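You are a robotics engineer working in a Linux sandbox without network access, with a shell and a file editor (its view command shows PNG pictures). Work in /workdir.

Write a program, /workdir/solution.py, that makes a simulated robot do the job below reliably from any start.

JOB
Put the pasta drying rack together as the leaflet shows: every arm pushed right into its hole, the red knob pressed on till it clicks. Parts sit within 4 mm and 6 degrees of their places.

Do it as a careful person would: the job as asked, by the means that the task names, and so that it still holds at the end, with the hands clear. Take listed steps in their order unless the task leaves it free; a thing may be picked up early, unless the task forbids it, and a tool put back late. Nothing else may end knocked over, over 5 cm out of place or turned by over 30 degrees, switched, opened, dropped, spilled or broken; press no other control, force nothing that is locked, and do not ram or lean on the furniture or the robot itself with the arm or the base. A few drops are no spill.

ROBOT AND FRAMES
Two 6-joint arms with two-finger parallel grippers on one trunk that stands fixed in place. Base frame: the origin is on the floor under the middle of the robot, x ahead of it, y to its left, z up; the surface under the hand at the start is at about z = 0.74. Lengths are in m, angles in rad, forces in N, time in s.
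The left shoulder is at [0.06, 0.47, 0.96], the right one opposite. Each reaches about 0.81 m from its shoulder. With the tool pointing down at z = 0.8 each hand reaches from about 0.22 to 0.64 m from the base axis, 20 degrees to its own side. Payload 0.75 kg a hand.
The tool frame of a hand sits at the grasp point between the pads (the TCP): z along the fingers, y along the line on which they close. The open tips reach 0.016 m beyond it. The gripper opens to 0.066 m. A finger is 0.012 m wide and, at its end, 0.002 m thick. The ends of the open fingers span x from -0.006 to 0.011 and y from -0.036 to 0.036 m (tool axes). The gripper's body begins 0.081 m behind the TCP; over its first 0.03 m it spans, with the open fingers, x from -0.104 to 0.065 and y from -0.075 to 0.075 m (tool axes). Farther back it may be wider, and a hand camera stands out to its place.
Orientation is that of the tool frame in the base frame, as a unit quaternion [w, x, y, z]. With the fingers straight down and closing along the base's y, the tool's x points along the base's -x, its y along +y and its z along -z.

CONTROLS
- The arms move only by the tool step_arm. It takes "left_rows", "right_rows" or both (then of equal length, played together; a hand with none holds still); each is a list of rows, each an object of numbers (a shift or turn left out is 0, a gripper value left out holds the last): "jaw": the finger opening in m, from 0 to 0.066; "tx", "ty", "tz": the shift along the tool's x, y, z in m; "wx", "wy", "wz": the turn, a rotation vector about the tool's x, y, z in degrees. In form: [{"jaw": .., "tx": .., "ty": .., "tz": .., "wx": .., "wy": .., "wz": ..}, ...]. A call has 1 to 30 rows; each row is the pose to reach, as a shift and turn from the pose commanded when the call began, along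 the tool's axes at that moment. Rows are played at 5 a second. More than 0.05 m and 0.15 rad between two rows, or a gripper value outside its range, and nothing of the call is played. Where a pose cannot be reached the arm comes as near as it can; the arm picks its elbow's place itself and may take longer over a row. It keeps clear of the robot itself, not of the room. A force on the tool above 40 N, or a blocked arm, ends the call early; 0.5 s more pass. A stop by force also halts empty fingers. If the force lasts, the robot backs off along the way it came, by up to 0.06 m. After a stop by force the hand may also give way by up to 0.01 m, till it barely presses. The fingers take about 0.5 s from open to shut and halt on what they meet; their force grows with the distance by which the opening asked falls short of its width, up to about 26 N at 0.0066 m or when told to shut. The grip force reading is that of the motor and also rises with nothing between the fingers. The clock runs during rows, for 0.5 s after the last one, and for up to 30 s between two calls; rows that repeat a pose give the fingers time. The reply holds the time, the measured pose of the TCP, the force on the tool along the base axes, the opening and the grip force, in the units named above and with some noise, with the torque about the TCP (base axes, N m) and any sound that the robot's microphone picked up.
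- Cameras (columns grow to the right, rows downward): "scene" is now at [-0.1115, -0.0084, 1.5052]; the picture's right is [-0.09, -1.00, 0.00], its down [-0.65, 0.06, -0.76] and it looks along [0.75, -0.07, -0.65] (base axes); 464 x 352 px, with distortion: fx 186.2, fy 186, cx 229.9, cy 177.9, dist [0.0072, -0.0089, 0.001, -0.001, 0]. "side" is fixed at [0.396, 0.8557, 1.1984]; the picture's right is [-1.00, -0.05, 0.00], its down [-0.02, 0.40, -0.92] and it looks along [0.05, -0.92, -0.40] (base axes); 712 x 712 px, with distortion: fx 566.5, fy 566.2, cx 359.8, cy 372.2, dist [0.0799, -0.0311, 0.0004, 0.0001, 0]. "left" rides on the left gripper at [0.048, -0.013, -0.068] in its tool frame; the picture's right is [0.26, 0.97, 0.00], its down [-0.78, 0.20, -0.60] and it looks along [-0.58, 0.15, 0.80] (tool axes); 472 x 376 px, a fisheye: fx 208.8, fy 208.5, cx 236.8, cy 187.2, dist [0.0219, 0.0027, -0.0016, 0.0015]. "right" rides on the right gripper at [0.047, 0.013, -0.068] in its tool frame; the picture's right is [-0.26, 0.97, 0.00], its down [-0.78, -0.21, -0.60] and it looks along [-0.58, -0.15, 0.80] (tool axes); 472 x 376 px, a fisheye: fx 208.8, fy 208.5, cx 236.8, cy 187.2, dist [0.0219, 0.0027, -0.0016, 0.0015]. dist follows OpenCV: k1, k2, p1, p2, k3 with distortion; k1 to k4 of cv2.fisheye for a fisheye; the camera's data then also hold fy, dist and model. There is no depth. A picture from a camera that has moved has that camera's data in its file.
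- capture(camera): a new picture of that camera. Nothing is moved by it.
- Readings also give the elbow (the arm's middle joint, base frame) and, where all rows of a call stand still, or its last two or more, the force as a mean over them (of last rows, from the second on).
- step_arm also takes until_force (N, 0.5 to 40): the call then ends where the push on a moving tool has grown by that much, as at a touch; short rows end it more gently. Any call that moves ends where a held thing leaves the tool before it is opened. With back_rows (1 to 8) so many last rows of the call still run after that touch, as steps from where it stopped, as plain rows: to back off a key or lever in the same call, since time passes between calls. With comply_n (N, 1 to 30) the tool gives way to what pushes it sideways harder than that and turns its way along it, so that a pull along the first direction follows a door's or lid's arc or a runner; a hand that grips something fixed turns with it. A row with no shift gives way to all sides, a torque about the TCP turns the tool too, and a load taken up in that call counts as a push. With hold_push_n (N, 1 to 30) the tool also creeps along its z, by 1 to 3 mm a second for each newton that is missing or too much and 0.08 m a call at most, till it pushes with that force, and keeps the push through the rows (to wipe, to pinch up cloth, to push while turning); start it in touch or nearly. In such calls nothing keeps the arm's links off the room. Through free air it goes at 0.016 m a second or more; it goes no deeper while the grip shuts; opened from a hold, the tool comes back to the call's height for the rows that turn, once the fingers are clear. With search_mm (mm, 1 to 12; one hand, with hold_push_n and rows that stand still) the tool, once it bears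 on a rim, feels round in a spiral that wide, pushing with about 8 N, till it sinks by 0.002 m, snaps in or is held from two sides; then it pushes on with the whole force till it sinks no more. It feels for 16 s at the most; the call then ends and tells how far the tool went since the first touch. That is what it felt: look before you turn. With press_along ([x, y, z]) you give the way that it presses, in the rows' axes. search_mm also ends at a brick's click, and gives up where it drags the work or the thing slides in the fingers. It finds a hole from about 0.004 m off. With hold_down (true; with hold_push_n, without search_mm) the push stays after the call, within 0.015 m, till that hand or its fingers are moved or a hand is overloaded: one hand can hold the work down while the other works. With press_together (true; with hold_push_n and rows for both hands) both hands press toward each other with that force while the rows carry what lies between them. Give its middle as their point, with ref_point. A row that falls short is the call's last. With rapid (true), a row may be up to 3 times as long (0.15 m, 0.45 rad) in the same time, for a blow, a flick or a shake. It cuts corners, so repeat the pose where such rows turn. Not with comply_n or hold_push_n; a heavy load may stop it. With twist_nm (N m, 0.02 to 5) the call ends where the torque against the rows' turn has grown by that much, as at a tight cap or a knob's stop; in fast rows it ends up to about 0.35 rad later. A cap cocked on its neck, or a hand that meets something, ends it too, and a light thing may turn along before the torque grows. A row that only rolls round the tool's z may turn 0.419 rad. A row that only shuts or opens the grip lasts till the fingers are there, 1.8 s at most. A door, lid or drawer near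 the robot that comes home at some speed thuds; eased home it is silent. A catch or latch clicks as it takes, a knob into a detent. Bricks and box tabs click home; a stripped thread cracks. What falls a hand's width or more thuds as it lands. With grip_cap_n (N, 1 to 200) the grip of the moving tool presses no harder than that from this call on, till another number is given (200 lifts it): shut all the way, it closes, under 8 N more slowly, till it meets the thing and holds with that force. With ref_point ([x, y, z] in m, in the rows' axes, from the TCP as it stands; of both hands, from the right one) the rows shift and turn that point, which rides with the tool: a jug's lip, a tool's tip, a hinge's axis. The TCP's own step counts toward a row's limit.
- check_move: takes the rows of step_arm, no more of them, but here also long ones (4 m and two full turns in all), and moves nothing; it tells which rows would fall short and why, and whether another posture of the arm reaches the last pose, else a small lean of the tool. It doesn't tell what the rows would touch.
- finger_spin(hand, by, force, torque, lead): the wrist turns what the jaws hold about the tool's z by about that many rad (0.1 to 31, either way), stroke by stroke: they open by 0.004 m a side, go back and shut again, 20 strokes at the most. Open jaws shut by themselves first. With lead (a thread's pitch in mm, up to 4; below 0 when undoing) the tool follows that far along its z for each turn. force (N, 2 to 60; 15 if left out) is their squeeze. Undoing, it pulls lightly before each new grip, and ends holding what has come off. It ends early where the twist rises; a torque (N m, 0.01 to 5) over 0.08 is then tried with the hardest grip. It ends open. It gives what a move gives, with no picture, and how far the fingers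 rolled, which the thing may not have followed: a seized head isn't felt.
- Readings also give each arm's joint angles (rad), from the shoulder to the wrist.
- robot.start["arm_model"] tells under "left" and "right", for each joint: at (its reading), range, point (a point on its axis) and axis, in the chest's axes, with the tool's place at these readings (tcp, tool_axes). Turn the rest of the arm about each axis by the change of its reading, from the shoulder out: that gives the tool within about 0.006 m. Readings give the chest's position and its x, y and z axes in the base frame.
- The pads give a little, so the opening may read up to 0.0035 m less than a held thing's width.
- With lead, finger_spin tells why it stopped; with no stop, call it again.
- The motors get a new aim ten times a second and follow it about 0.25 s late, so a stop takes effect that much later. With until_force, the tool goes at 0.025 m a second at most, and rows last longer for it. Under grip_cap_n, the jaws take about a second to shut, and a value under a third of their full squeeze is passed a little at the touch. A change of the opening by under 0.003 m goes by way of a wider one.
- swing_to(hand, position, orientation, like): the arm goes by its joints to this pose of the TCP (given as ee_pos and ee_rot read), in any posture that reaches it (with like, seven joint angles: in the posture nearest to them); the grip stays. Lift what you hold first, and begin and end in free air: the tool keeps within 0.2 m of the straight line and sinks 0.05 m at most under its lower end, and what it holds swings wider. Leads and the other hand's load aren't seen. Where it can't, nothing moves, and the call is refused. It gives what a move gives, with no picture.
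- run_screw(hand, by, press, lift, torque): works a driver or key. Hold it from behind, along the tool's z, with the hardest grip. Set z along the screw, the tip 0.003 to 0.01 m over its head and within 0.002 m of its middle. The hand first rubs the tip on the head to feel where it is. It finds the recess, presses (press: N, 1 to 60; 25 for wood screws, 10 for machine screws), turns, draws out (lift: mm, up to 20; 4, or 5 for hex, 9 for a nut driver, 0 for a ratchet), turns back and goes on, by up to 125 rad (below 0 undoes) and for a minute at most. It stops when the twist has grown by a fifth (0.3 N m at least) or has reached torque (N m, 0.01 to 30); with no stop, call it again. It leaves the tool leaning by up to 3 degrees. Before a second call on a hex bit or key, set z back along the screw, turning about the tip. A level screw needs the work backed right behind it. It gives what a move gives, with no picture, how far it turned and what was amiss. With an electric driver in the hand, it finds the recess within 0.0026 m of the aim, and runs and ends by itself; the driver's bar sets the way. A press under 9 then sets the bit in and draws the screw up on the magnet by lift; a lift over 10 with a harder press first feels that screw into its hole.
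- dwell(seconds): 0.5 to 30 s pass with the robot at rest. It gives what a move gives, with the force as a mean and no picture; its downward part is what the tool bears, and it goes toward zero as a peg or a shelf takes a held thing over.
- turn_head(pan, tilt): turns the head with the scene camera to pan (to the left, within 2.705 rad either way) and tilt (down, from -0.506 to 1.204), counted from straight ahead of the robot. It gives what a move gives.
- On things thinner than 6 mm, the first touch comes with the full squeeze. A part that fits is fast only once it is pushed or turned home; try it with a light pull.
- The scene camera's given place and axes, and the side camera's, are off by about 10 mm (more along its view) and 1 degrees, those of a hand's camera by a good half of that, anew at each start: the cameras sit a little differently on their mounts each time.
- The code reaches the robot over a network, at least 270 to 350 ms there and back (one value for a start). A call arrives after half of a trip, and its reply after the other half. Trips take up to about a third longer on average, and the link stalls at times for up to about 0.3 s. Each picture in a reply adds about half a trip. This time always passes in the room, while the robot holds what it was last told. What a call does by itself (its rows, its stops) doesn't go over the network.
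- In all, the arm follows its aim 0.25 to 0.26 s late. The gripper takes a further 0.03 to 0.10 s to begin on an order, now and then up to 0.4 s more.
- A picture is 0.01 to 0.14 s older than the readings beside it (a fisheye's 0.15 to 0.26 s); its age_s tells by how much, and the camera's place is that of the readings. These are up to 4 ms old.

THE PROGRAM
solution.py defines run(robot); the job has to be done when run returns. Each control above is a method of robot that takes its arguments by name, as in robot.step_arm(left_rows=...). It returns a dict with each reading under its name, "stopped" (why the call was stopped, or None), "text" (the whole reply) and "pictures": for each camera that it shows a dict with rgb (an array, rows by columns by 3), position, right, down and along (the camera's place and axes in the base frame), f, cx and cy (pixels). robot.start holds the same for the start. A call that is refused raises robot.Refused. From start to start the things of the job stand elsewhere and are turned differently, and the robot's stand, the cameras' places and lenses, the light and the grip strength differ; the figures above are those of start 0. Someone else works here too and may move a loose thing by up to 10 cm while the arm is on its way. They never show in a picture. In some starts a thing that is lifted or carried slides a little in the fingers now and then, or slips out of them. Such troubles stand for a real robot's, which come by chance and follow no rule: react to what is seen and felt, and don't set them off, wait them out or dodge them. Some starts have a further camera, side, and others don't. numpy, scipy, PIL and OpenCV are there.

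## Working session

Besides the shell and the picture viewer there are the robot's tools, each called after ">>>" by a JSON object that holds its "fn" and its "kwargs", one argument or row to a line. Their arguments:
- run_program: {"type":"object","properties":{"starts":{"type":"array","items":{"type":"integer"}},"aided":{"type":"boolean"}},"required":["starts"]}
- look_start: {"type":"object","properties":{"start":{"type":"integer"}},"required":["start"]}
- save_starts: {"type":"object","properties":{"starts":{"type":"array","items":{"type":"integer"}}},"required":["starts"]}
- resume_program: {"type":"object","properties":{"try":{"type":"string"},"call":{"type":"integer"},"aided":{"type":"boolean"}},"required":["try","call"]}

Start 0 reads:
t: 0.0
left_ee_pos: [0.3437, 0.2373, 1.0856]
left_ee_rot: [-0.006, 0.002, 1.0, 0.004]
left_wrist_force: [0.2, -0.1, 0.8]
left_moment: [0.02, 0.0, 0.01]
left_width: 0.066
left_grasp_force: 0.0
left_joint angles: [0.686, 0.038, 0.0, 1.438, 0.002, 1.679, 0.681]
left_elbow: [0.1151, 0.425, 1.2569]
right_ee_pos: [0.3509, -0.0257, 0.9573]
right_ee_rot: [-0.005, -0.002, 1.0, -0.007]
right_wrist_force: [-0.4, -0.4, -0.8]
right_moment: [0.02, -0.05, 0.01]
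right_width: 0.066
right_grasp_force: 0.0
right_joint angles: [0.99, 0.679, 0.0, 0.887, 0.002, 1.593, 0.986]
right_elbow: [0.189, -0.274, 1.156]
chest position: [-0.0001, -0.0001, 0.96]
chest axes: [[1.0, 0.0, 0.0], [0.0, 1.0, 0.0], [0.0, 0.0, 1.0]]
head pan, tilt: [-0.087, 0.712]
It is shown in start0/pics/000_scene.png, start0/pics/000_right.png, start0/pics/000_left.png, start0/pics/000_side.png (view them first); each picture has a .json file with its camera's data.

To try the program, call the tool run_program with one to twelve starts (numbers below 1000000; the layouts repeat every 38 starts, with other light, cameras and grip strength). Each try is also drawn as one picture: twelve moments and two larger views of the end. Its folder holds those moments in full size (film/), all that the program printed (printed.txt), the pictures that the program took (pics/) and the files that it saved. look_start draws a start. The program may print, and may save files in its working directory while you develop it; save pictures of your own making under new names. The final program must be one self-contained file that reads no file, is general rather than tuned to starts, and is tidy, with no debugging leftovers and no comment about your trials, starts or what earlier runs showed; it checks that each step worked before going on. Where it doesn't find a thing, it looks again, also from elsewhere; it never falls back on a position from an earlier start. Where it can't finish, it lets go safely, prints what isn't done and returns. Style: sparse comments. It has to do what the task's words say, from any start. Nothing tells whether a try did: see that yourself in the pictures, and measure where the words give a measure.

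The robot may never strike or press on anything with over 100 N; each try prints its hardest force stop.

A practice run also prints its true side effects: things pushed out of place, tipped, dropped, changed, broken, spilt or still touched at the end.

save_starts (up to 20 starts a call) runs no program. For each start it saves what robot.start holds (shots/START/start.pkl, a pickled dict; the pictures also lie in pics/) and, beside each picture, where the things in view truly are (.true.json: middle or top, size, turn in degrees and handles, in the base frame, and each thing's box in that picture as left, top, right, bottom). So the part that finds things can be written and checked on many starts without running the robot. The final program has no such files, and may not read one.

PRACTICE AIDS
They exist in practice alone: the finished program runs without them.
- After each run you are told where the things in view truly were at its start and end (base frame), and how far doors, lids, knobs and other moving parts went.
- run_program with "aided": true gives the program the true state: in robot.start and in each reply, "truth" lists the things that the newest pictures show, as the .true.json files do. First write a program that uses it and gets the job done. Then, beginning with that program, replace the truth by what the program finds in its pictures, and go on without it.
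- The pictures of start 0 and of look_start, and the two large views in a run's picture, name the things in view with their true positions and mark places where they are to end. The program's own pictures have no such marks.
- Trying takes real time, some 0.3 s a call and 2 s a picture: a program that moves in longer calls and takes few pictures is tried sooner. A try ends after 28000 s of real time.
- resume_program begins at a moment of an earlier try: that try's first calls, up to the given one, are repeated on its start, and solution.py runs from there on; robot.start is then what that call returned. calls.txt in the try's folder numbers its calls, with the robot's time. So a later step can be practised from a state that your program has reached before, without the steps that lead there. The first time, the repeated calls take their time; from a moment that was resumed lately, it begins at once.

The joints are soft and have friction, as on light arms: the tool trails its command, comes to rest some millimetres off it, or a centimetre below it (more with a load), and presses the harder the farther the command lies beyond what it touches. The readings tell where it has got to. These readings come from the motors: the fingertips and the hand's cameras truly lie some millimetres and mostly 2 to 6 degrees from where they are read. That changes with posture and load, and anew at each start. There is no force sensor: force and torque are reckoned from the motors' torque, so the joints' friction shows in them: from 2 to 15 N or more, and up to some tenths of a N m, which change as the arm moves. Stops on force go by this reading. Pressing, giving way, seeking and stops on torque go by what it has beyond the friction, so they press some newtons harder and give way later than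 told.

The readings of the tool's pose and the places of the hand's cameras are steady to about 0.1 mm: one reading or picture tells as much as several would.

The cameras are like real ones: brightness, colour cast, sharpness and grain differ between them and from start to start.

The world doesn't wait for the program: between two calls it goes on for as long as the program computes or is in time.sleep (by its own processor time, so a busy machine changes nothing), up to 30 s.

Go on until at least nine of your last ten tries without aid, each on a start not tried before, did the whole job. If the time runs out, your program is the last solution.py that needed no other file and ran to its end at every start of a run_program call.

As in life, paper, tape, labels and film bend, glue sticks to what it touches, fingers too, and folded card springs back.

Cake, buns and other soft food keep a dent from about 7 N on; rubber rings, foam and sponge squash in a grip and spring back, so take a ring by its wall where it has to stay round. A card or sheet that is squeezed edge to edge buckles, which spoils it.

```bash
cd /workdir; ls -laR . | head -50; cat start0/pics/*.json; nproc; free -g; python3 -c "import cv2, scipy, numpy; print(cv2.__version__, scipy.__version__, numpy.__version__)"
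```

```text
.:
total 16
drwxr-xr-x  4 agent agent 4096 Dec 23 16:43 .
drwxr-xr-x 22 root  root  4096 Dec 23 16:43 ..
drwxr-xr-x  2 agent agent 4096 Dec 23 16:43 pics
drwxr-xr-x  3 agent agent 4096 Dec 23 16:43 start0

./pics:
total 8
drwxr-xr-x 2 agent agent 4096 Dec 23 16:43 .
drwxr-xr-x 4 agent agent 4096 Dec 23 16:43 ..

./start0:
total 12
drwxr-xr-x 3 agent agent 4096 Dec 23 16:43 .
drwxr-xr-x 4 agent agent 4096 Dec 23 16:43 ..
drwxr-xr-x 2 agent agent 4096 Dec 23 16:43 pics

./start0/pics:
total 1444
drwxr-xr-x 2 agent agent   4096 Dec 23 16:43 .
drwxr-xr-x 3 agent agent   4096 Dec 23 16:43 ..
-rw-r--r-- 1 agent agent    274 Jan  1  1970 000_left.json
-rw-r--r-- 1 agent agent 282532 Jan  1  1970 000_left.png
-rw-r--r-- 1 agent agent    274 Jan  1  1970 000_right.json
-rw-r--r-- 1 agent agent 259676 Jan  1  1970 000_right.png
-rw-r--r-- 1 agent agent    276 Jan  1  1970 000_scene.json
-rw-r--r-- 1 agent agent 259778 Jan  1  1970 000_scene.png
-rw-r--r-- 1 agent agent    275 Jan  1  1970 000_side.json
-rw-r--r-- 1 agent agent 644382 Jan  1  1970 000_side.png
{"position": [0.2972, 0.2241, 1.1534], "right": [-0.2515, 0.9678, 0.0122], "down": [0.7843, 0.1965, 0.5885], "along": [0.5672, 0.1575, -0.8084], "f": 208.8, "cx": 236.8, "cy": 187.2, "fy": 208.5, "dist": [0.0219, 0.0027, -0.0016, 0.0015], "model": "fisheye", "age_s": 0.204}{"position": [0.3046, -0.0125, 1.025], "right": [0.2529, 0.9674, -0.0163], "down": [0.7836, -0.195, 0.5899], "along": [0.5675, -0.162, -0.8074], "f": 208.8, "cx": 236.8, "cy": 187.2, "fy": 208.5, "dist": [0.0219, 0.0027, -0.0016, 0.0015], "model": "fisheye", "age_s": 0.219}{"position": [-0.1115, -0.0084, 1.5052], "right": [-0.0877, -0.9961, 0.0], "down": [-0.651, 0.0573, -0.7569], "along": [0.754, -0.0664, -0.6536], "f": 186.2, "cx": 229.9, "cy":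 177.9, "fy": 186.0, "dist": [0.0072, -0.0089, 0.001, -0.001, 0], "model": "radial", "age_s": 0.028}{"position": [0.396, 0.8557, 1.1984], "right": [-0.9986, -0.0538, 0.0], "down": [-0.0215, 0.3998, -0.9164], "along": [0.0493, -0.915, -0.4004], "f": 566.5, "cx": 359.8, "cy": 372.2, "fy": 566.2, "dist": [0.0799, -0.0311, 0.0004, 0.0001, 0], "model": "radial", "age_s": 0.033}2
               total        used        free      shared  buff/cache   available
Mem:               3           0           3           0           0           3
Swap:              0           0           0
4.12.0 1.16.1 2.3.5
```

View /workdir/start0/pics/000_scene.png

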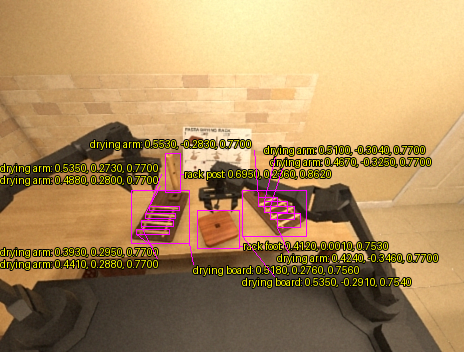

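View /workdir/start0/pics/000_right.png

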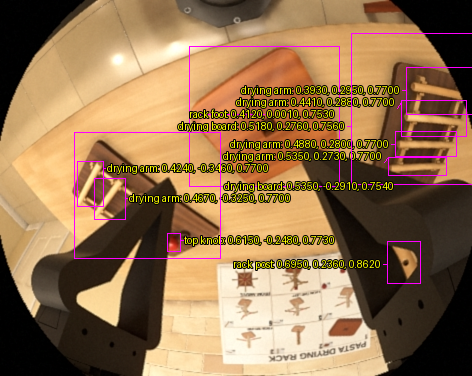

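View /workdir/start0/pics/000_left.png

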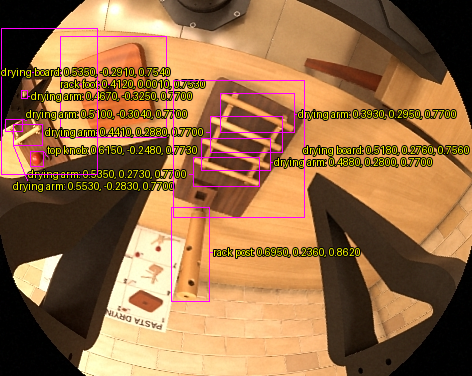

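View /workdir/start0/pics/000_side.png

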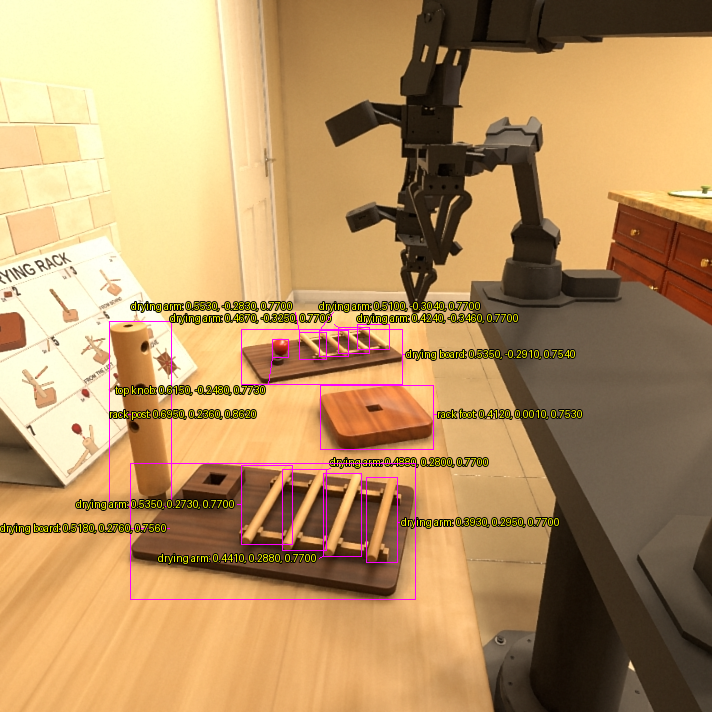

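>>> {"fn": "save_starts", "kwargs": {
  "starts": [0,1,2,3,4,5,6,7,8,9,10,11,12,13,14,15,16,17,18,19]
}}

```text
shots/0: start.pkl, pics/000_scene.true.json, pics/000_right.true.json, pics/000_left.true.json, pics/000_side.true.json
shots/1: start.pkl, pics/000_scene.true.json, pics/000_right.true.json, pics/000_left.true.json, pics/000_side.true.json
shots/2: start.pkl, pics/000_scene.true.json, pics/000_right.true.json, pics/000_left.true.json, pics/000_side.true.json
shots/3: start.pkl, pics/000_scene.true.json, pics/000_right.true.json, pics/000_left.true.json, pics/000_side.true.json
shots/4: start.pkl, pics/000_scene.true.json, pics/000_right.true.json, pics/000_left.true.json, pics/000_side.true.json
shots/5: start.pkl, pics/000_scene.true.json, pics/000_right.true.json, pics/000_left.true.json, pics/000_side.true.json
shots/6: start.pkl, pics/000_scene.true.json, pics/000_right.true.json, pics/000_left.true.json, pics/000_side.true.json
shots/7: start.pkl, pics/000_scene.true.json, pics/000_right.true.json, pics/000_left.true.json, pics/000_side.true.json
shots/8: start.pkl, pics/000_scene.true.json, pics/000_right.true.json, pics/000_left.true.json, pics/000_side.true.json
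shots/9: start.pkl, pics/000_scene.true.json, pics/000_right.true.json, pics/000_left.true.json, pics/000_side.true.json
shots/10: start.pkl, pics/000_scene.true.json, pics/000_right.true.json, pics/000_left.true.json, pics/000_side.true.json
shots/11: start.pkl, pics/000_scene.true.json, pics/000_right.true.json, pics/000_left.true.json, pics/000_side.true.json
shots/12: start.pkl, pics/000_scene.true.json, pics/000_right.true.json, pics/000_left.true.json, pics/000_side.true.json
shots/13: start.pkl, pics/000_scene.true.json, pics/000_right.true.json, pics/000_left.true.json, pics/000_side.true.json
shots/14: start.pkl, pics/000_scene.true.json, pics/000_right.true.json, pics/000_left.true.json, pics/000_side.true.json
shots/15: start.pkl, pics/000_scene.true.json, pics/000_right.true.json, pics/000_left.true.json, pics/000_side.true.json
shots/16: start.pkl, pics/000_scene.true.json, pics/000_right.true.json, pics/000_left.true.json, pics/000_side.true.json
shots/17: start.pkl, pics/000_scene.true.json, pics/000_right.true.json, pics/000_left.true.json, pics/000_side.true.json
shots/18: start.pkl, pics/000_scene.true.json, pics/000_right.true.json, pics/000_left.true.json, pics/000_side.true.json
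shots/19: start.pkl, pics/000_scene.true.json, pics/000_right.true.json, pics/000_left.true.json, pics/000_side.true.json
```

>>> {"fn": "look_start", "kwargs": {
  "start": 1
}}

```text
t: 0.0
left_ee_pos: [0.3455, 0.2351, 1.0881]
left_ee_rot: [-0.006, 0.001, 1.0, 0.004]
left_wrist_force: [0.2, -0.3, 0.7]
left_moment: [-0.02, 0.04, -0.01]
left_width: 0.0659
left_grasp_force: 0.0
left_joint angles: [0.688, 0.049, 0.0, 1.419, 0.002, 1.689, 0.684]
left_elbow: [0.1171, 0.4231, 1.2572]
right_ee_pos: [0.3916, -0.1419, 0.9594]
right_ee_rot: [-0.005, -0.002, 1.0, -0.005]
right_wrist_force: [0.4, 0.3, -0.1]
right_moment: [-0.01, -0.01, -0.01]
right_width: 0.0659
right_grasp_force: 0.0
right_joint angles: [0.78, 0.408, 0.0, 1.339, 0.002, 1.408, 0.775]
right_elbow: [0.184, -0.3481, 1.2119]
chest position: [0.0, 0.0001, 0.9597]
chest axes: [[1.0, 0.0004, 0.0], [-0.0004, 1.0, 0.0], [0.0, 0.0, 1.0]]
head pan, tilt: [-0.171, 0.824]
pictures: runs/002_start1/pics/000_scene.png, runs/002_start1/pics/000_right.png, runs/002_start1/pics/000_left.png, runs/002_start1/pics/000_side.png
```

```bash
cd /workdir; ls shots/0 shots/0/pics; cat shots/0/pics/000_side.true.json; echo; python3 -c "
import pickle
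d=pickle.load(open('shots/0/start.pkl','rb'))
for k,v in d.items():
    if k=='pictures':
        for c,p in v.items(): print(c,{a:(b if a!='rgb' else b.shape) for a,b in p.items()})
    else: print(k,repr(v))
"
```

```text
shots/0:
pics
start.pkl

shots/0/pics:
000_left.json
000_left.png
000_left.true.json
000_right.json
000_right.png
000_right.true.json
000_scene.json
000_scene.png
000_scene.true.json
000_side.json
000_side.png
000_side.true.json
{"time_s": 0.0, "things": [{"name": "rack foot", "centre": [0.412, 0.001, 0.753], "size": [0.16, 0.16, 0.026], "yaw": 110.0, "tilt": 0, "foot_top_z": [0.74, 0.766], "box": [320, 385, 433, 449]}, {"name": "rack post", "centre": [0.695, 0.236, 0.862], "size": [0.04, 0.04, 0.245], "yaw": -60.0, "tilt": 0, "foot_top_z": [0.74, 0.985], "box": [109, 321, 171, 506]}, {"name": "drying arm", "centre": [0.393, 0.295, 0.77], "size": [0.15, 0.012, 0.012], "yaw": -99.0, "tilt": 11, "foot_top_z": [0.763, 0.777], "box": [366, 477, 397, 562]}, {"name": "drying arm", "centre": [0.424, -0.346, 0.77], "size": [0.15, 0.012, 0.012], "yaw": -64.0, "tilt": 11, "foot_top_z": [0.763, 0.777], "box": [357, 324, 389, 349]}, {"name": "drying arm", "centre": [0.441, 0.288, 0.77], "size": [0.15, 0.012, 0.012], "yaw": -99.0, "tilt": 11, "foot_top_z": [0.763, 0.777], "box": [323, 473, 361, 556]}, {"name": "drying arm", "centre": [0.467, -0.325, 0.77], "size": [0.15, 0.012, 0.012], "yaw": -64.0, "tilt": 11, "foot_top_z": [0.763, 0.777], "box": [338, 327, 369, 353]}, {"name": "drying arm", "centre": [0.488, 0.28, 0.77], "size": [0.15, 0.012, 0.012], "yaw": -99.0, "tilt": 11, "foot_top_z": [0.763, 0.777], "box": [282, 469, 326, 550]}, {"name": "drying arm", "centre": [0.51, -0.304, 0.77], "size": [0.15, 0.012, 0.012], "yaw": -64.0, "tilt": 11, "foot_top_z": [0.763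, 0.777], "box": [319, 330, 348, 356]}, {"name": "drying arm", "centre": [0.535, 0.273, 0.77], "size": [0.15, 0.012, 0.012], "yaw": -99.0, "tilt": 11, "foot_top_z": [0.763, 0.777], "box": [241, 465, 292, 544]}, {"name": "drying arm", "centre": [0.553, -0.283, 0.77], "size": [0.15, 0.012, 0.012], "yaw": -64.0, "tilt": 11, "foot_top_z": [0.763, 0.777], "box": [299, 332, 326, 359]}, {"name": "top knob", "centre": [0.615, -0.248, 0.773], "size": [0.035, 0.035, 0.043], "yaw": 112.0, "tilt": 0, "foot_top_z": [0.752, 0.795], "box": [272, 339, 288, 357]}, {"name": "drying board", "centre": [0.518, 0.276, 0.756], "size": [0.19, 0.31, 0.032], "yaw": -99.0, "tilt": 0, "foot_top_z": [0.74, 0.772], "box": [130, 463, 415, 599]}, {"name": "drying board", "centre": [0.535, -0.291, 0.754], "size": [0.19, 0.31, 0.029], "yaw": -64.0, "tilt": 0, "foot_top_z": [0.74, 0.769], "box": [241, 329, 402, 384]}]}
stopped None
text 't: 0.0\nleft_ee_pos: [0.3437, 0.2373, 1.0856]\nleft_ee_rot: [-0.006, 0.002, 1.0, 0.004]\nleft_wrist_force: [0.2, -0.1, 0.8]\nleft_moment: [0.02, 0.0, 0.01]\nleft_width: 0.066\nleft_grasp_force: 0.0\nleft_joint angles: [0.686, 0.038, 0.0, 1.438, 0.002, 1.679, 0.681]\nleft_elbow: [0.1151, 0.425, 1.2569]\nright_ee_pos: [0.3509, -0.0257, 0.9573]\nright_ee_rot: [-0.005, -0.002, 1.0, -0.007]\nright_wrist_force: [-0.4, -0.4, -0.8]\nright_moment: [0.02, -0.05, 0.01]\nright_width: 0.066\nright_grasp_force: 0.0\nright_joint angles: [0.99, 0.679, 0.0, 0.887, 0.002, 1.593, 0.986]\nright_elbow: [0.189, -0.274, 1.156]\nchest position: [-0.0001, -0.0001, 0.96]\nchest axes: [[1.0, 0.0, 0.0], [0.0, 1.0, 0.0], [0.0, 0.0, 1.0]]\nhead pan, tilt: [-0.087, 0.712]'
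t 0.0
left_ee_pos [0.3437, 0.2373, 1.0856]
left_ee_rot [-0.006, 0.002, 1.0, 0.004]
left_wrist_force [0.2, -0.1, 0.8]
left_moment [0.02, 0.0, 0.01]
left_width 0.066
left_grasp_force 0.0
left_joint angles [0.686, 0.038, 0.0, 1.438, 0.002, 1.679, 0.681]
left_elbow [0.1151, 0.425, 1.2569]
right_ee_pos [0.3509, -0.0257, 0.9573]
right_ee_rot [-0.005, -0.002, 1.0, -0.007]
right_wrist_force [-0.4, -0.4, -0.8]
right_moment [0.02, -0.05, 0.01]
right_width 0.066
right_grasp_force 0.0
right_joint angles [0.99, 0.679, 0.0, 0.887, 0.002, 1.593, 0.986]
right_elbow [0.189, -0.274, 1.156]
chest position [-0.0001, -0.0001, 0.96]
chest axes [[1.0, 0.0, 0.0], [0.0, 1.0, 0.0], [0.0, 0.0, 1.0]]
head pan, tilt [-0.087, 0.712]
scene {'position': array([-0.1115, -0.0084,  1.5052]), 'right': array([-0.0877, -0.9961,  0.    ]), 'down': array([-0.651 ,  0.0573, -0.7569]), 'along': array([ 0.754 , -0.0664, -0.6536]), 'f': 186.2, 'cx': 229.9, 'cy': 177.9, 'fy': 186.0, 'dist': array([ 0.0072, -0.0089,  0.001 , -0.001 ,  0.    ]), 'model': 'radial', 'age_s': 0.028, 'rgb': (352, 464, 3)}
right {'position': array([ 0.3046, -0.0125,  1.025 ]), 'right': array([ 0.2529,  0.9674, -0.0163]), 'down': array([ 0.7836, -0.195 ,  0.5899]), 'along': array([ 0.5675, -0.162 , -0.8074]), 'f': 208.8, 'cx': 236.8, 'cy': 187.2, 'fy': 208.5, 'dist': array([ 0.0219,  0.0027, -0.0016,  0.0015]), 'model': 'fisheye', 'age_s': 0.219, 'rgb': (376, 472, 3)}
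left {'position': array([0.2972, 0.2241, 1.1534]), 'right': array([-0.2515,  0.9678,  0.0122]), 'down': array([0.7843, 0.1965, 0.5885]), 'along': array([ 0.5672,  0.1575, -0.8084]), 'f': 208.8, 'cx': 236.8, 'cy': 187.2, 'fy': 208.5, 'dist': array([ 0.0219,  0.0027, -0.0016,  0.0015]), 'model': 'fisheye', 'age_s': 0.204, 'rgb': (376, 472, 3)}
side {'position': array([0.396 , 0.8557, 1.1984]), 'right': array([-0.9986, -0.0538,  0.    ]), 'down': array([-0.0215,  0.3998, -0.9164]), 'along': array([ 0.0493, -0.915 , -0.4004]), 'f': 566.5, 'cx': 359.8, 'cy': 372.2, 'fy': 566.2, 'dist': array([ 0.0799, -0.0311,  0.0004,  0.0001,  0.    ]), 'model': 'radial', 'age_s': 0.033, 'rgb': (712, 712, 3)}
arm_model {'left': {'at': [0.68626, 0.03892, 0.0, 1.43885, 0.00105, 1.67918, 0.6812], 'range': [[-3.05433, 3.05433], [-1.81514, 1.22173], [0.0, 0.0], [0.03491, 3.10669], [-3.05433, 3.05433], [-1.8326, 2.19911], [-3.05433, 3.05433]], 'point': [[0.06, 0.47, -0.048], [0.06, 0.47, 0.0], [0.06, 0.47, 0.0], [0.115, 0.4249, 0.2975], [0.2691, 0.2987, 0.3161], [0.3461, 0.2357, 0.3254], [0.3448, 0.2366, 0.2206]], 'axis': [[0.0, 0.0, -1.0], [0.6336, 0.7736, 0.0], [0.0, 0.0, 0.0], [0.6336, 0.7736, 0.0], [-0.7703, 0.6309, -0.093], [0.6337, 0.7736, -0.0011], [0.0125, -0.0088, 0.9999]], 'slides': [False, False, False, False, False, False, False], 'tcp': [0.3437, 0.2374, 0.1256], 'tool_axes': [[-0.9999, 0.0042, 0.0117], [0.0043, 1.0, 0.0088], [-0.0117, 0.0088, -0.9999]]}, 'right': {'at': [0.9903, 0.67963, 0.0, 0.88733, 0.00227, 1.59279, 0.98646], 'range': [[-3.05433, 3.05433], [-1.81514, 1.22173], [0.0, 0.0], [0.03491, 3.10669], [-3.05433, 3.05433], [-1.8326, 2.19911], [-3.05433, 3.05433]], 'point': [[0.06, -0.47, -0.048], [0.06, -0.47, 0.0], [0.06, -0.47, 0.0], [0.1888, -0.2736, 0.1959], [0.2985, -0.1064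, 0.1967], [0.3533, -0.0227, 0.1971], [0.3521, -0.0242, 0.0923]], 'axis': [[0.0, 0.0, 1.0], [-0.8362, 0.5484, 0.0], [0.0, 0.0, 0.0], [-0.8362, 0.5484, 0.0], [0.5484, 0.8362, 0.0038], [-0.8362, 0.5484, 0.0023], [-0.0119, -0.0139, -0.9998]], 'slides': [False, False, False, False, False, False, False], 'tcp': [0.351, -0.0255, -0.0026], 'tool_axes': [[-0.9999, -0.0031, 0.0112], [-0.0033, 0.9999, -0.0139], [-0.0111, -0.0139, -0.9998]]}}
```

View /workdir/runs/002_start1/pics/000_side.png

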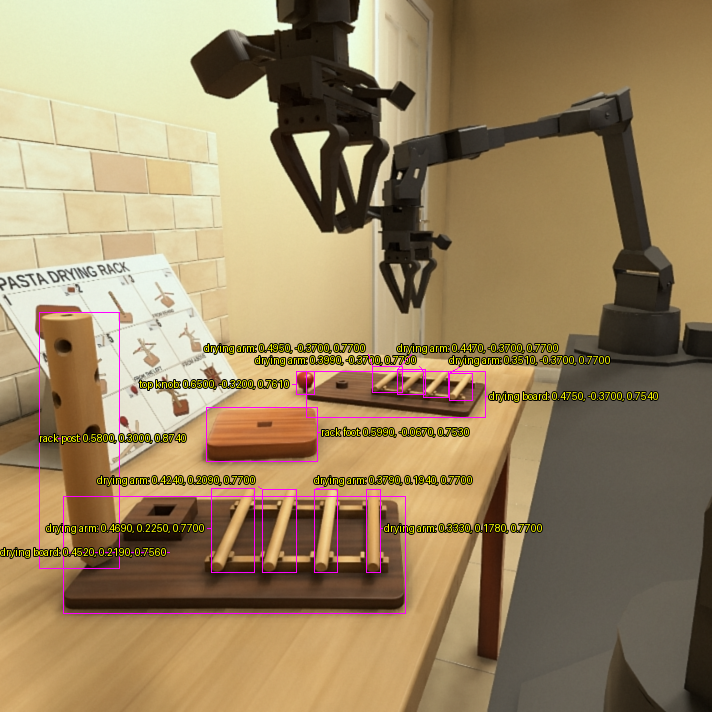

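View /workdir/shots/0/pics/000_side.png

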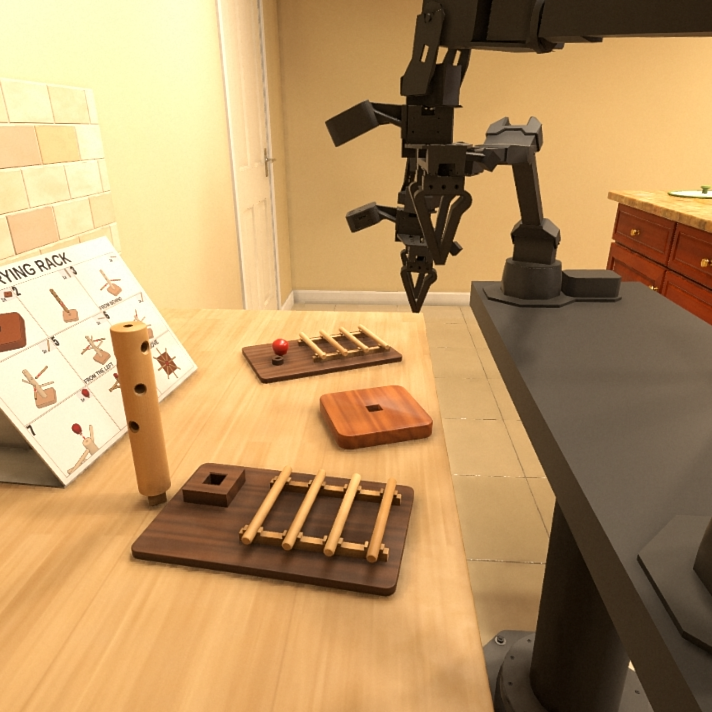

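>>> {"fn": "save_starts", "kwargs": {
  "starts": [20,21,22,23,24,25,26,27,28,29,30,31,32,33,34,35,36,37,38,39]
}}

```text
shots/20: start.pkl, pics/000_scene.true.json, pics/000_right.true.json, pics/000_left.true.json, pics/000_side.true.json
shots/21: start.pkl, pics/000_scene.true.json, pics/000_right.true.json, pics/000_left.true.json, pics/000_side.true.json
shots/22: start.pkl, pics/000_scene.true.json, pics/000_right.true.json, pics/000_left.true.json, pics/000_side.true.json
shots/23: start.pkl, pics/000_scene.true.json, pics/000_right.true.json, pics/000_left.true.json, pics/000_side.true.json
shots/24: start.pkl, pics/000_scene.true.json, pics/000_right.true.json, pics/000_left.true.json, pics/000_side.true.json
shots/25: start.pkl, pics/000_scene.true.json, pics/000_right.true.json, pics/000_left.true.json, pics/000_side.true.json
shots/26: start.pkl, pics/000_scene.true.json, pics/000_right.true.json, pics/000_left.true.json, pics/000_side.true.json
shots/27: start.pkl, pics/000_scene.true.json, pics/000_right.true.json, pics/000_left.true.json, pics/000_side.true.json
shots/28: start.pkl, pics/000_scene.true.json, pics/000_right.true.json, pics/000_left.true.json, pics/000_side.true.json
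shots/29: start.pkl, pics/000_scene.true.json, pics/000_right.true.json, pics/000_left.true.json, pics/000_side.true.json
shots/30: start.pkl, pics/000_scene.true.json, pics/000_right.true.json, pics/000_left.true.json, pics/000_side.true.json
shots/31: start.pkl, pics/000_scene.true.json, pics/000_right.true.json, pics/000_left.true.json, pics/000_side.true.json
shots/32: start.pkl, pics/000_scene.true.json, pics/000_right.true.json, pics/000_left.true.json, pics/000_side.true.json
shots/33: start.pkl, pics/000_scene.true.json, pics/000_right.true.json, pics/000_left.true.json, pics/000_side.true.json
shots/34: start.pkl, pics/000_scene.true.json, pics/000_right.true.json, pics/000_left.true.json, pics/000_side.true.json
shots/35: start.pkl, pics/000_scene.true.json, pics/000_right.true.json, pics/000_left.true.json, pics/000_side.true.json
shots/36: start.pkl, pics/000_scene.true.json, pics/000_right.true.json, pics/000_left.true.json, pics/000_side.true.json
shots/37: start.pkl, pics/000_scene.true.json, pics/000_right.true.json, pics/000_left.true.json, pics/000_side.true.json
shots/38: start.pkl, pics/000_scene.true.json, pics/000_right.true.json, pics/000_left.true.json, pics/000_side.true.json
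shots/39: start.pkl, pics/000_scene.true.json, pics/000_right.true.json, pics/000_left.true.json, pics/000_side.true.json
```

```bash
cd /workdir; mkdir -p tools tmp; cat > tools/tab.py <<'E'
import json,glob,pickle,os
for s in range(40):
    th={}
    if not os.path.exists(f'shots/{s}'): continue
    for f in glob.glob(f'shots/{s}/pics/*.true.json'):
        for t in json.load(open(f))['things']:
            th[(t['name'],tuple(t['centre']))]=t
    d=pickle.load(open(f'shots/{s}/start.pkl','rb'))
    g=lambda n:[t for k,t in sorted(th.items()) if k[0]==n]
    o=f"{s:2d} {'S' if 'side' in d['pictures'] else '-'} "
    for n in ['rack foot','rack post','top knob','drying board']:
        for t in g(n):
            o+=f"{n.split()[1]} {t['centre'][0]:.3f},{t['centre'][1]:.3f},{t['centre'][2]:.3f} y{t['yaw']:.0f} "+(f"sz{t['size']} " if n!='drying board' else '')
    a=g('drying arm')
    o+=f" arms {len(a)} {set(tuple(t['size']) for t in a)}"
    o+=str(set(k[0] for k in th)-{'rack foot','rack post','top knob','drying board','drying arm'} or '')
    print(o.replace('0.','.'))
E
python3 tools/tab.py
```

```text
 0 S foot .412,.001,.753 y110 sz[.16, .16, .026] post .695,.236,.862 y-60 sz[.04, .04, .245] knob .615,-.248,.773 y112 sz[.035, .035, .043] board .518,.276,.756 y-99 board .535,-.291,.754 y-64  arms 8 {(.15, .012, .012)}
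 1 S foot .599,-.067,.753 y26 sz[.16, .16, .026] post .580,.300,.874 y-107 sz[.04, .04, .245] knob .650,-.320,.761 y125 sz[.035, .035, .043] board .452,.219,.756 y-71 board .475,-.370,.754 y-90  arms 8 {(.15, .012, .012)}
 2 S foot .388,.034,.753 y-103 sz[.16, .16, .026] post .661,.045,.862 y81 sz[.04, .04, .245] knob .658,-.237,.761 y89 sz[.035, .035, .043] board .441,.318,.756 y-86 board .467,-.250,.754 y-87  arms 8 {(.15, .012, .012)}
 3 S foot .547,.104,.753 y2 sz[.16, .16, .026] post .427,.226,.862 y-167 sz[.04, .04, .245] knob .730,-.298,.773 y30 sz[.035, .035, .043] board .595,.316,.756 y-87 board .603,-.265,.754 y-93  arms 8 {(.15, .012, .012)}
 4 S foot .451,.028,.753 y-68 sz[.16, .16, .026] post .609,.153,.862 y158 sz[.04, .04, .245] knob .626,-.320,.773 y14 sz[.035, .035, .043] board .528,-.246,.754 y-113 board .537,.308,.756 y-88  arms 8 {(.15, .012, .012)}
 5 S foot .555,-.079,.753 y-137 sz[.16, .16, .026] post .646,.076,.862 y-164 sz[.04, .04, .245] knob .605,-.394,.773 y122 sz[.035, .035, .043] board .451,.225,.756 y-89 board .458,-.364,.754 y-84  arms 8 {(.15, .012, .012)}
 6 S foot .511,.115,.753 y180 sz[.16, .16, .026] post .638,.080,.862 y-158 sz[.04, .04, .245] knob .618,-.183,.773 y30 sz[.035, .035, .043] board .525,-.210,.754 y-107 board .525,.374,.756 y-91  arms 8 {(.15, .012, .012)}
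 7 S foot .442,.156,.753 y104 sz[.16, .16, .026] post .658,.297,.862 y164 sz[.04, .04, .245] knob .611,-.184,.773 y107 sz[.035, .035, .043] board .463,-.192,.754 y-85 board .467,.380,.756 y-90  arms 8 {(.15, .012, .012)}
 8 S foot .473,.133,.753 y-92 sz[.16, .16, .026] post .649,.117,.862 y-18 sz[.04, .04, .245] knob .640,-.178,.773 y-103 sz[.035, .035, .043] board .477,.369,.756 y-87 board .501,-.210,.754 y-91  arms 8 {(.15, .012, .012)}
 9 S foot .558,.087,.753 y136 sz[.16, .16, .026] post .444,.302,.862 y-50 sz[.04, .04, .245] knob .636,-.175,.773 y-118 sz[.035, .035, .043] board .475,.430,.756 y-90 board .487,-.169,.754 y-92  arms 8 {(.15, .012, .012)}
10 S foot .380,-.052,.753 y130 sz[.16, .16, .026] post .602,.087,.862 y-59 sz[.04, .04, .245] knob .517,-.327,.773 y-56 sz[.035, .035, .043] board .401,-.308,.754 y-101 board .411,.259,.756 y-93  arms 8 {(.15, .012, .012)}
11 S foot .468,.079,.753 y-148 sz[.16, .16, .026] post .631,.348,.874 y-92 sz[.04, .04, .245] knob .571,-.167,.773 y67 sz[.035, .035, .043] board .450,-.240,.754 y-68 board .480,.315,.756 y-94  arms 8 {(.15, .012, .012)}
12 S foot .521,-.049,.753 y-148 sz[.16, .16, .026] post .321,.152,.862 y-175 sz[.04, .04, .245] knob .510,-.308,.773 y-61 sz[.035, .035, .043] board .425,-.320,.754 y-90 board .425,.280,.756 y-90  arms 8 {(.15, .012, .012)}
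13 S foot .393,-.024,.753 y-31 sz[.16, .16, .026] post .665,.286,.862 y45 sz[.04, .04, .245] knob .579,-.309,.773 y151 sz[.035, .035, .043] board .449,.326,.756 y-99 board .457,-.256,.754 y-93  arms 8 {(.15, .012, .012)}
14 S foot .485,.095,.753 y-169 sz[.16, .16, .026] post .626,.096,.862 y-144 sz[.04, .04, .245] knob .576,-.239,.773 y-103 sz[.035, .035, .043] board .482,-.257,.754 y-114 board .490,.323,.756 y-89  arms 8 {(.15, .012, .012)}
15 S foot .479,.022,.753 y157 sz[.16, .16, .026] post .612,.259,.862 y71 sz[.04, .04, .245] knob .521,-.386,.773 y158 sz[.035, .035, .043] board .404,-.297,.754 y-103 board .408,.265,.756 y-89  arms 8 {(.15, .012, .012)}
16 S foot .571,.067,.753 y-16 sz[.16, .16, .026] post .365,.076,.862 y-67 sz[.04, .04, .245] knob .657,-.296,.761 y121 sz[.035, .035, .043] board .461,-.254,.754 y-92 board .477,.317,.756 y-97  arms 8 {(.15, .012, .012)}
17 S foot .488,.038,.753 y69 sz[.16, .16, .026] post .328,.193,.862 y-165 sz[.04, .04, .245] knob .530,-.225,.773 y-118 sz[.035, .035, .043] board .404,.355,.756 y-82 board .425,-.212,.754 y-92  arms 8 {(.15, .012, .012)}
18 S foot .407,.098,.753 y-53 sz[.16, .16, .026] post .301,.302,.862 y31 sz[.04, .04, .245] knob .614,-.175,.773 y-35 sz[.035, .035, .043] board .475,.430,.756 y-90 board .479,-.166,.754 y-81  arms 8 {(.15, .012, .012)}
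19 S foot .369,.049,.753 y-135 sz[.16, .16, .026] post .612,.345,.862 y-55 sz[.04, .04, .245] knob .600,-.281,.761 y13 sz[.035, .035, .043] board .418,.307,.756 y-90 board .423,-.248,.754 y-92  arms 8 {(.15, .012, .012)}
20 S foot .411,-.084,.753 y-13 sz[.16, .16, .026] post .529,.305,.874 y-81 sz[.04, .04, .245] knob .631,-.310,.773 y-115 sz[.035, .035, .043] board .471,.215,.756 y-76  arms 8 {(.15, .012, .012)}
21 S foot .490,.041,.753 y132 sz[.16, .16, .026] post .778,.252,.862 y8 sz[.04, .04, .245] knob .739,-.270,.761 y-88 sz[.035, .035, .043] board .566,.319,.756 y-85 board .575,-.270,.754 y-90  arms 8 {(.15, .012, .012)}
22 S foot .502,-.023,.753 y-55 sz[.16, .16, .026] post .492,.182,.862 y127 sz[.04, .04, .245] knob .617,-.266,.773 y28 sz[.035, .035, .043] board .456,.327,.756 y-87 board .475,-.270,.754 y-90  arms 8 {(.15, .012, .012)}
23 S foot .415,-.066,.753 y38 sz[.16, .16, .026] post .656,-.019,.862 y-149 sz[.04, .04, .245] knob .591,-.293,.773 y-100 sz[.035, .035, .043] board .437,.222,.756 y-85  arms 8 {(.15, .012, .012)}
24 S foot .463,-.111,.753 y108 sz[.16, .16, .026] post .318,.054,.862 y103 sz[.04, .04, .245] knob .611,-.363,.761 y-164 sz[.035, .035, .043] board .425,-.370,.754 y-90 board .444,.207,.756 y-96  arms 8 {(.15, .012, .012)}
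25 S foot .589,.064,.753 y-166 sz[.16, .16, .026] post .309,.078,.862 y120 sz[.04, .04, .245] knob .707,-.278,.758 y-84 sz[.035, .035, .043] board .461,-.310,.754 y-96 board .484,.280,.756 y-88  arms 8 {(.15, .012, .012)}
26 S foot .479,.072,.753 y-61 sz[.16, .16, .026] post .306,.171,.862 y121 sz[.04, .04, .245] knob .621,-.190,.761 y121 sz[.035, .035, .043] board .449,-.243,.754 y-92 board .464,.320,.756 y-93  arms 8 {(.15, .012, .012)}
27 S foot .479,.056,.753 y-96 sz[.16, .16, .026] post .661,.163,.862 y86 sz[.04, .04, .245] knob .595,-.385,.773 y179 sz[.035, .035, .043] board .437,.277,.756 y-82 board .449,-.310,.754 y-97  arms 8 {(.15, .012, .012)}
28 S foot .530,-.040,.753 y92 sz[.16, .16, .026] post .456,.124,.862 y-46 sz[.04, .04, .245] knob .555,-.375,.773 y158 sz[.035, .035, .043] board .407,.273,.756 y-89  arms 8 {(.15, .012, .012)}
29 S foot .399,-.036,.753 y67 sz[.16, .16, .026] post .273,.133,.862 y-137 sz[.04, .04, .245] knob .554,-.260,.773 y-56 sz[.035, .035, .043] board .425,-.320,.754 y-90 board .434,.277,.756 y-89  arms 8 {(.15, .012, .012)}
30 S foot .433,.023,.753 y-39 sz[.16, .16, .026] post .514,.197,.862 y94 sz[.04, .04, .245] knob .623,-.289,.773 y30 sz[.035, .035, .043] board .475,.330,.756 y-90 board .498,-.262,.754 y-97  arms 8 {(.15, .012, .012)}
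31 S foot .359,.084,.753 y66 sz[.16, .16, .026] post .541,.228,.862 y101 sz[.04, .04, .245] knob .545,-.197,.773 y-114 sz[.035, .035, .043] board .401,-.216,.754 y-93 board .422,.373,.756 y-86  arms 8 {(.15, .012, .012)}
32 S foot .411,-.027,.753 y94 sz[.16, .16, .026] post .446,.202,.862 y54 sz[.04, .04, .245] knob .554,-.338,.773 y177 sz[.035, .035, .043] board .425,-.270,.754 y-90 board .425,.330,.756 y-90  arms 8 {(.15, .012, .012)}
33 S foot .534,-.107,.753 y-36 sz[.16, .16, .026] post .645,.060,.862 y-87 sz[.04, .04, .245] knob .614,-.296,.773 y-18 sz[.035, .035, .043] board .449,.215,.756 y-83 board .465,-.361,.754 y-90  arms 8 {(.15, .012, .012)}
34 S foot .547,.029,.753 y177 sz[.16, .16, .026] post .325,.338,.862 y131 sz[.04, .04, .245] knob .597,-.406,.773 y172 sz[.035, .035, .043] board .513,-.304,.754 y-111 board .525,.280,.756 y-90  arms 8 {(.15, .012, .012)}
35 S foot .468,-.082,.753 y-112 sz[.16, .16, .026] post .285,.245,.862 y-53 sz[.04, .04, .245] knob .675,-.311,.761 y167 sz[.035, .035, .043] board .488,.219,.756 y-86  arms 8 {(.15, .012, .012)}
36 S foot .463,.039,.753 y64 sz[.16, .16, .026] post .514,.187,.862 y-2 sz[.04, .04, .245] knob .603,-.257,.773 y158 sz[.035, .035, .043] board .425,.380,.756 y-90 board .457,-.197,.754 y-96  arms 8 {(.15, .012, .012)}
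37 S foot .556,-.019,.753 y146 sz[.16, .16, .026] post .771,.147,.862 y-28 sz[.04, .04, .245] knob .717,-.209,.773 y139 sz[.035, .035, .043] board .571,.323,.756 y-78 board .589,-.264,.754 y-94  arms 8 {(.15, .012, .012)}
38 S foot .412,.001,.753 y110 sz[.16, .16, .026] post .695,.236,.862 y-60 sz[.04, .04, .245] knob .615,-.248,.773 y112 sz[.035, .035, .043] board .518,.276,.756 y-99 board .535,-.291,.754 y-64  arms 8 {(.15, .012, .012)}
39 S foot .599,-.067,.753 y26 sz[.16, .16, .026] post .580,.300,.874 y-107 sz[.04, .04, .245] knob .650,-.320,.761 y125 sz[.035, .035, .043] board .452,.219,.756 y-71 board .475,-.370,.754 y-90  arms 8 {(.15, .012, .012)}
```

```bash
cd /workdir; cat > tools/sheet.py <<'E'
import sys,cv2,numpy as np
out=sys.argv[1]; cols=int(sys.argv[2]); sc=float(sys.argv[3]); files=sys.argv[4:]
ims=[]
for f in files:
    im=cv2.imread(f)
    im=cv2.resize(im,None,fx=sc,fy=sc,interpolation=cv2.INTER_AREA if sc<1 else cv2.INTER_CUBIC)
    cv2.putText(im,'/'.join(f.split('/')[-3:])[-28:],(3,12),0,0.4,(0,255,0),1)
    ims.append(im)
h=max(i.shape[0] for i in ims); w=max(i.shape[1] for i in ims)
rows=(len(ims)+cols-1)//cols
S=np.zeros((rows*h,cols*w,3),np.uint8)
for k,im in enumerate(ims): S[k//cols*h:k//cols*h+im.shape[0],k%cols*w:k%cols*w+im.shape[1]]=im
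cv2.imwrite(out,S)
E
python3 tools/sheet.py tmp/a.png 4 0.6 $(for i in 2 3 4 5 6 7 9 11 12 16 21 25; do echo shots/$i/pics/000_side.png; done)
python3 tools/sheet.py tmp/b.png 4 1 $(for i in 2 3 4 5 6 7 9 11 12 16 21 25; do echo shots/$i/pics/000_scene.png; done)
```

```text
(no output)
```

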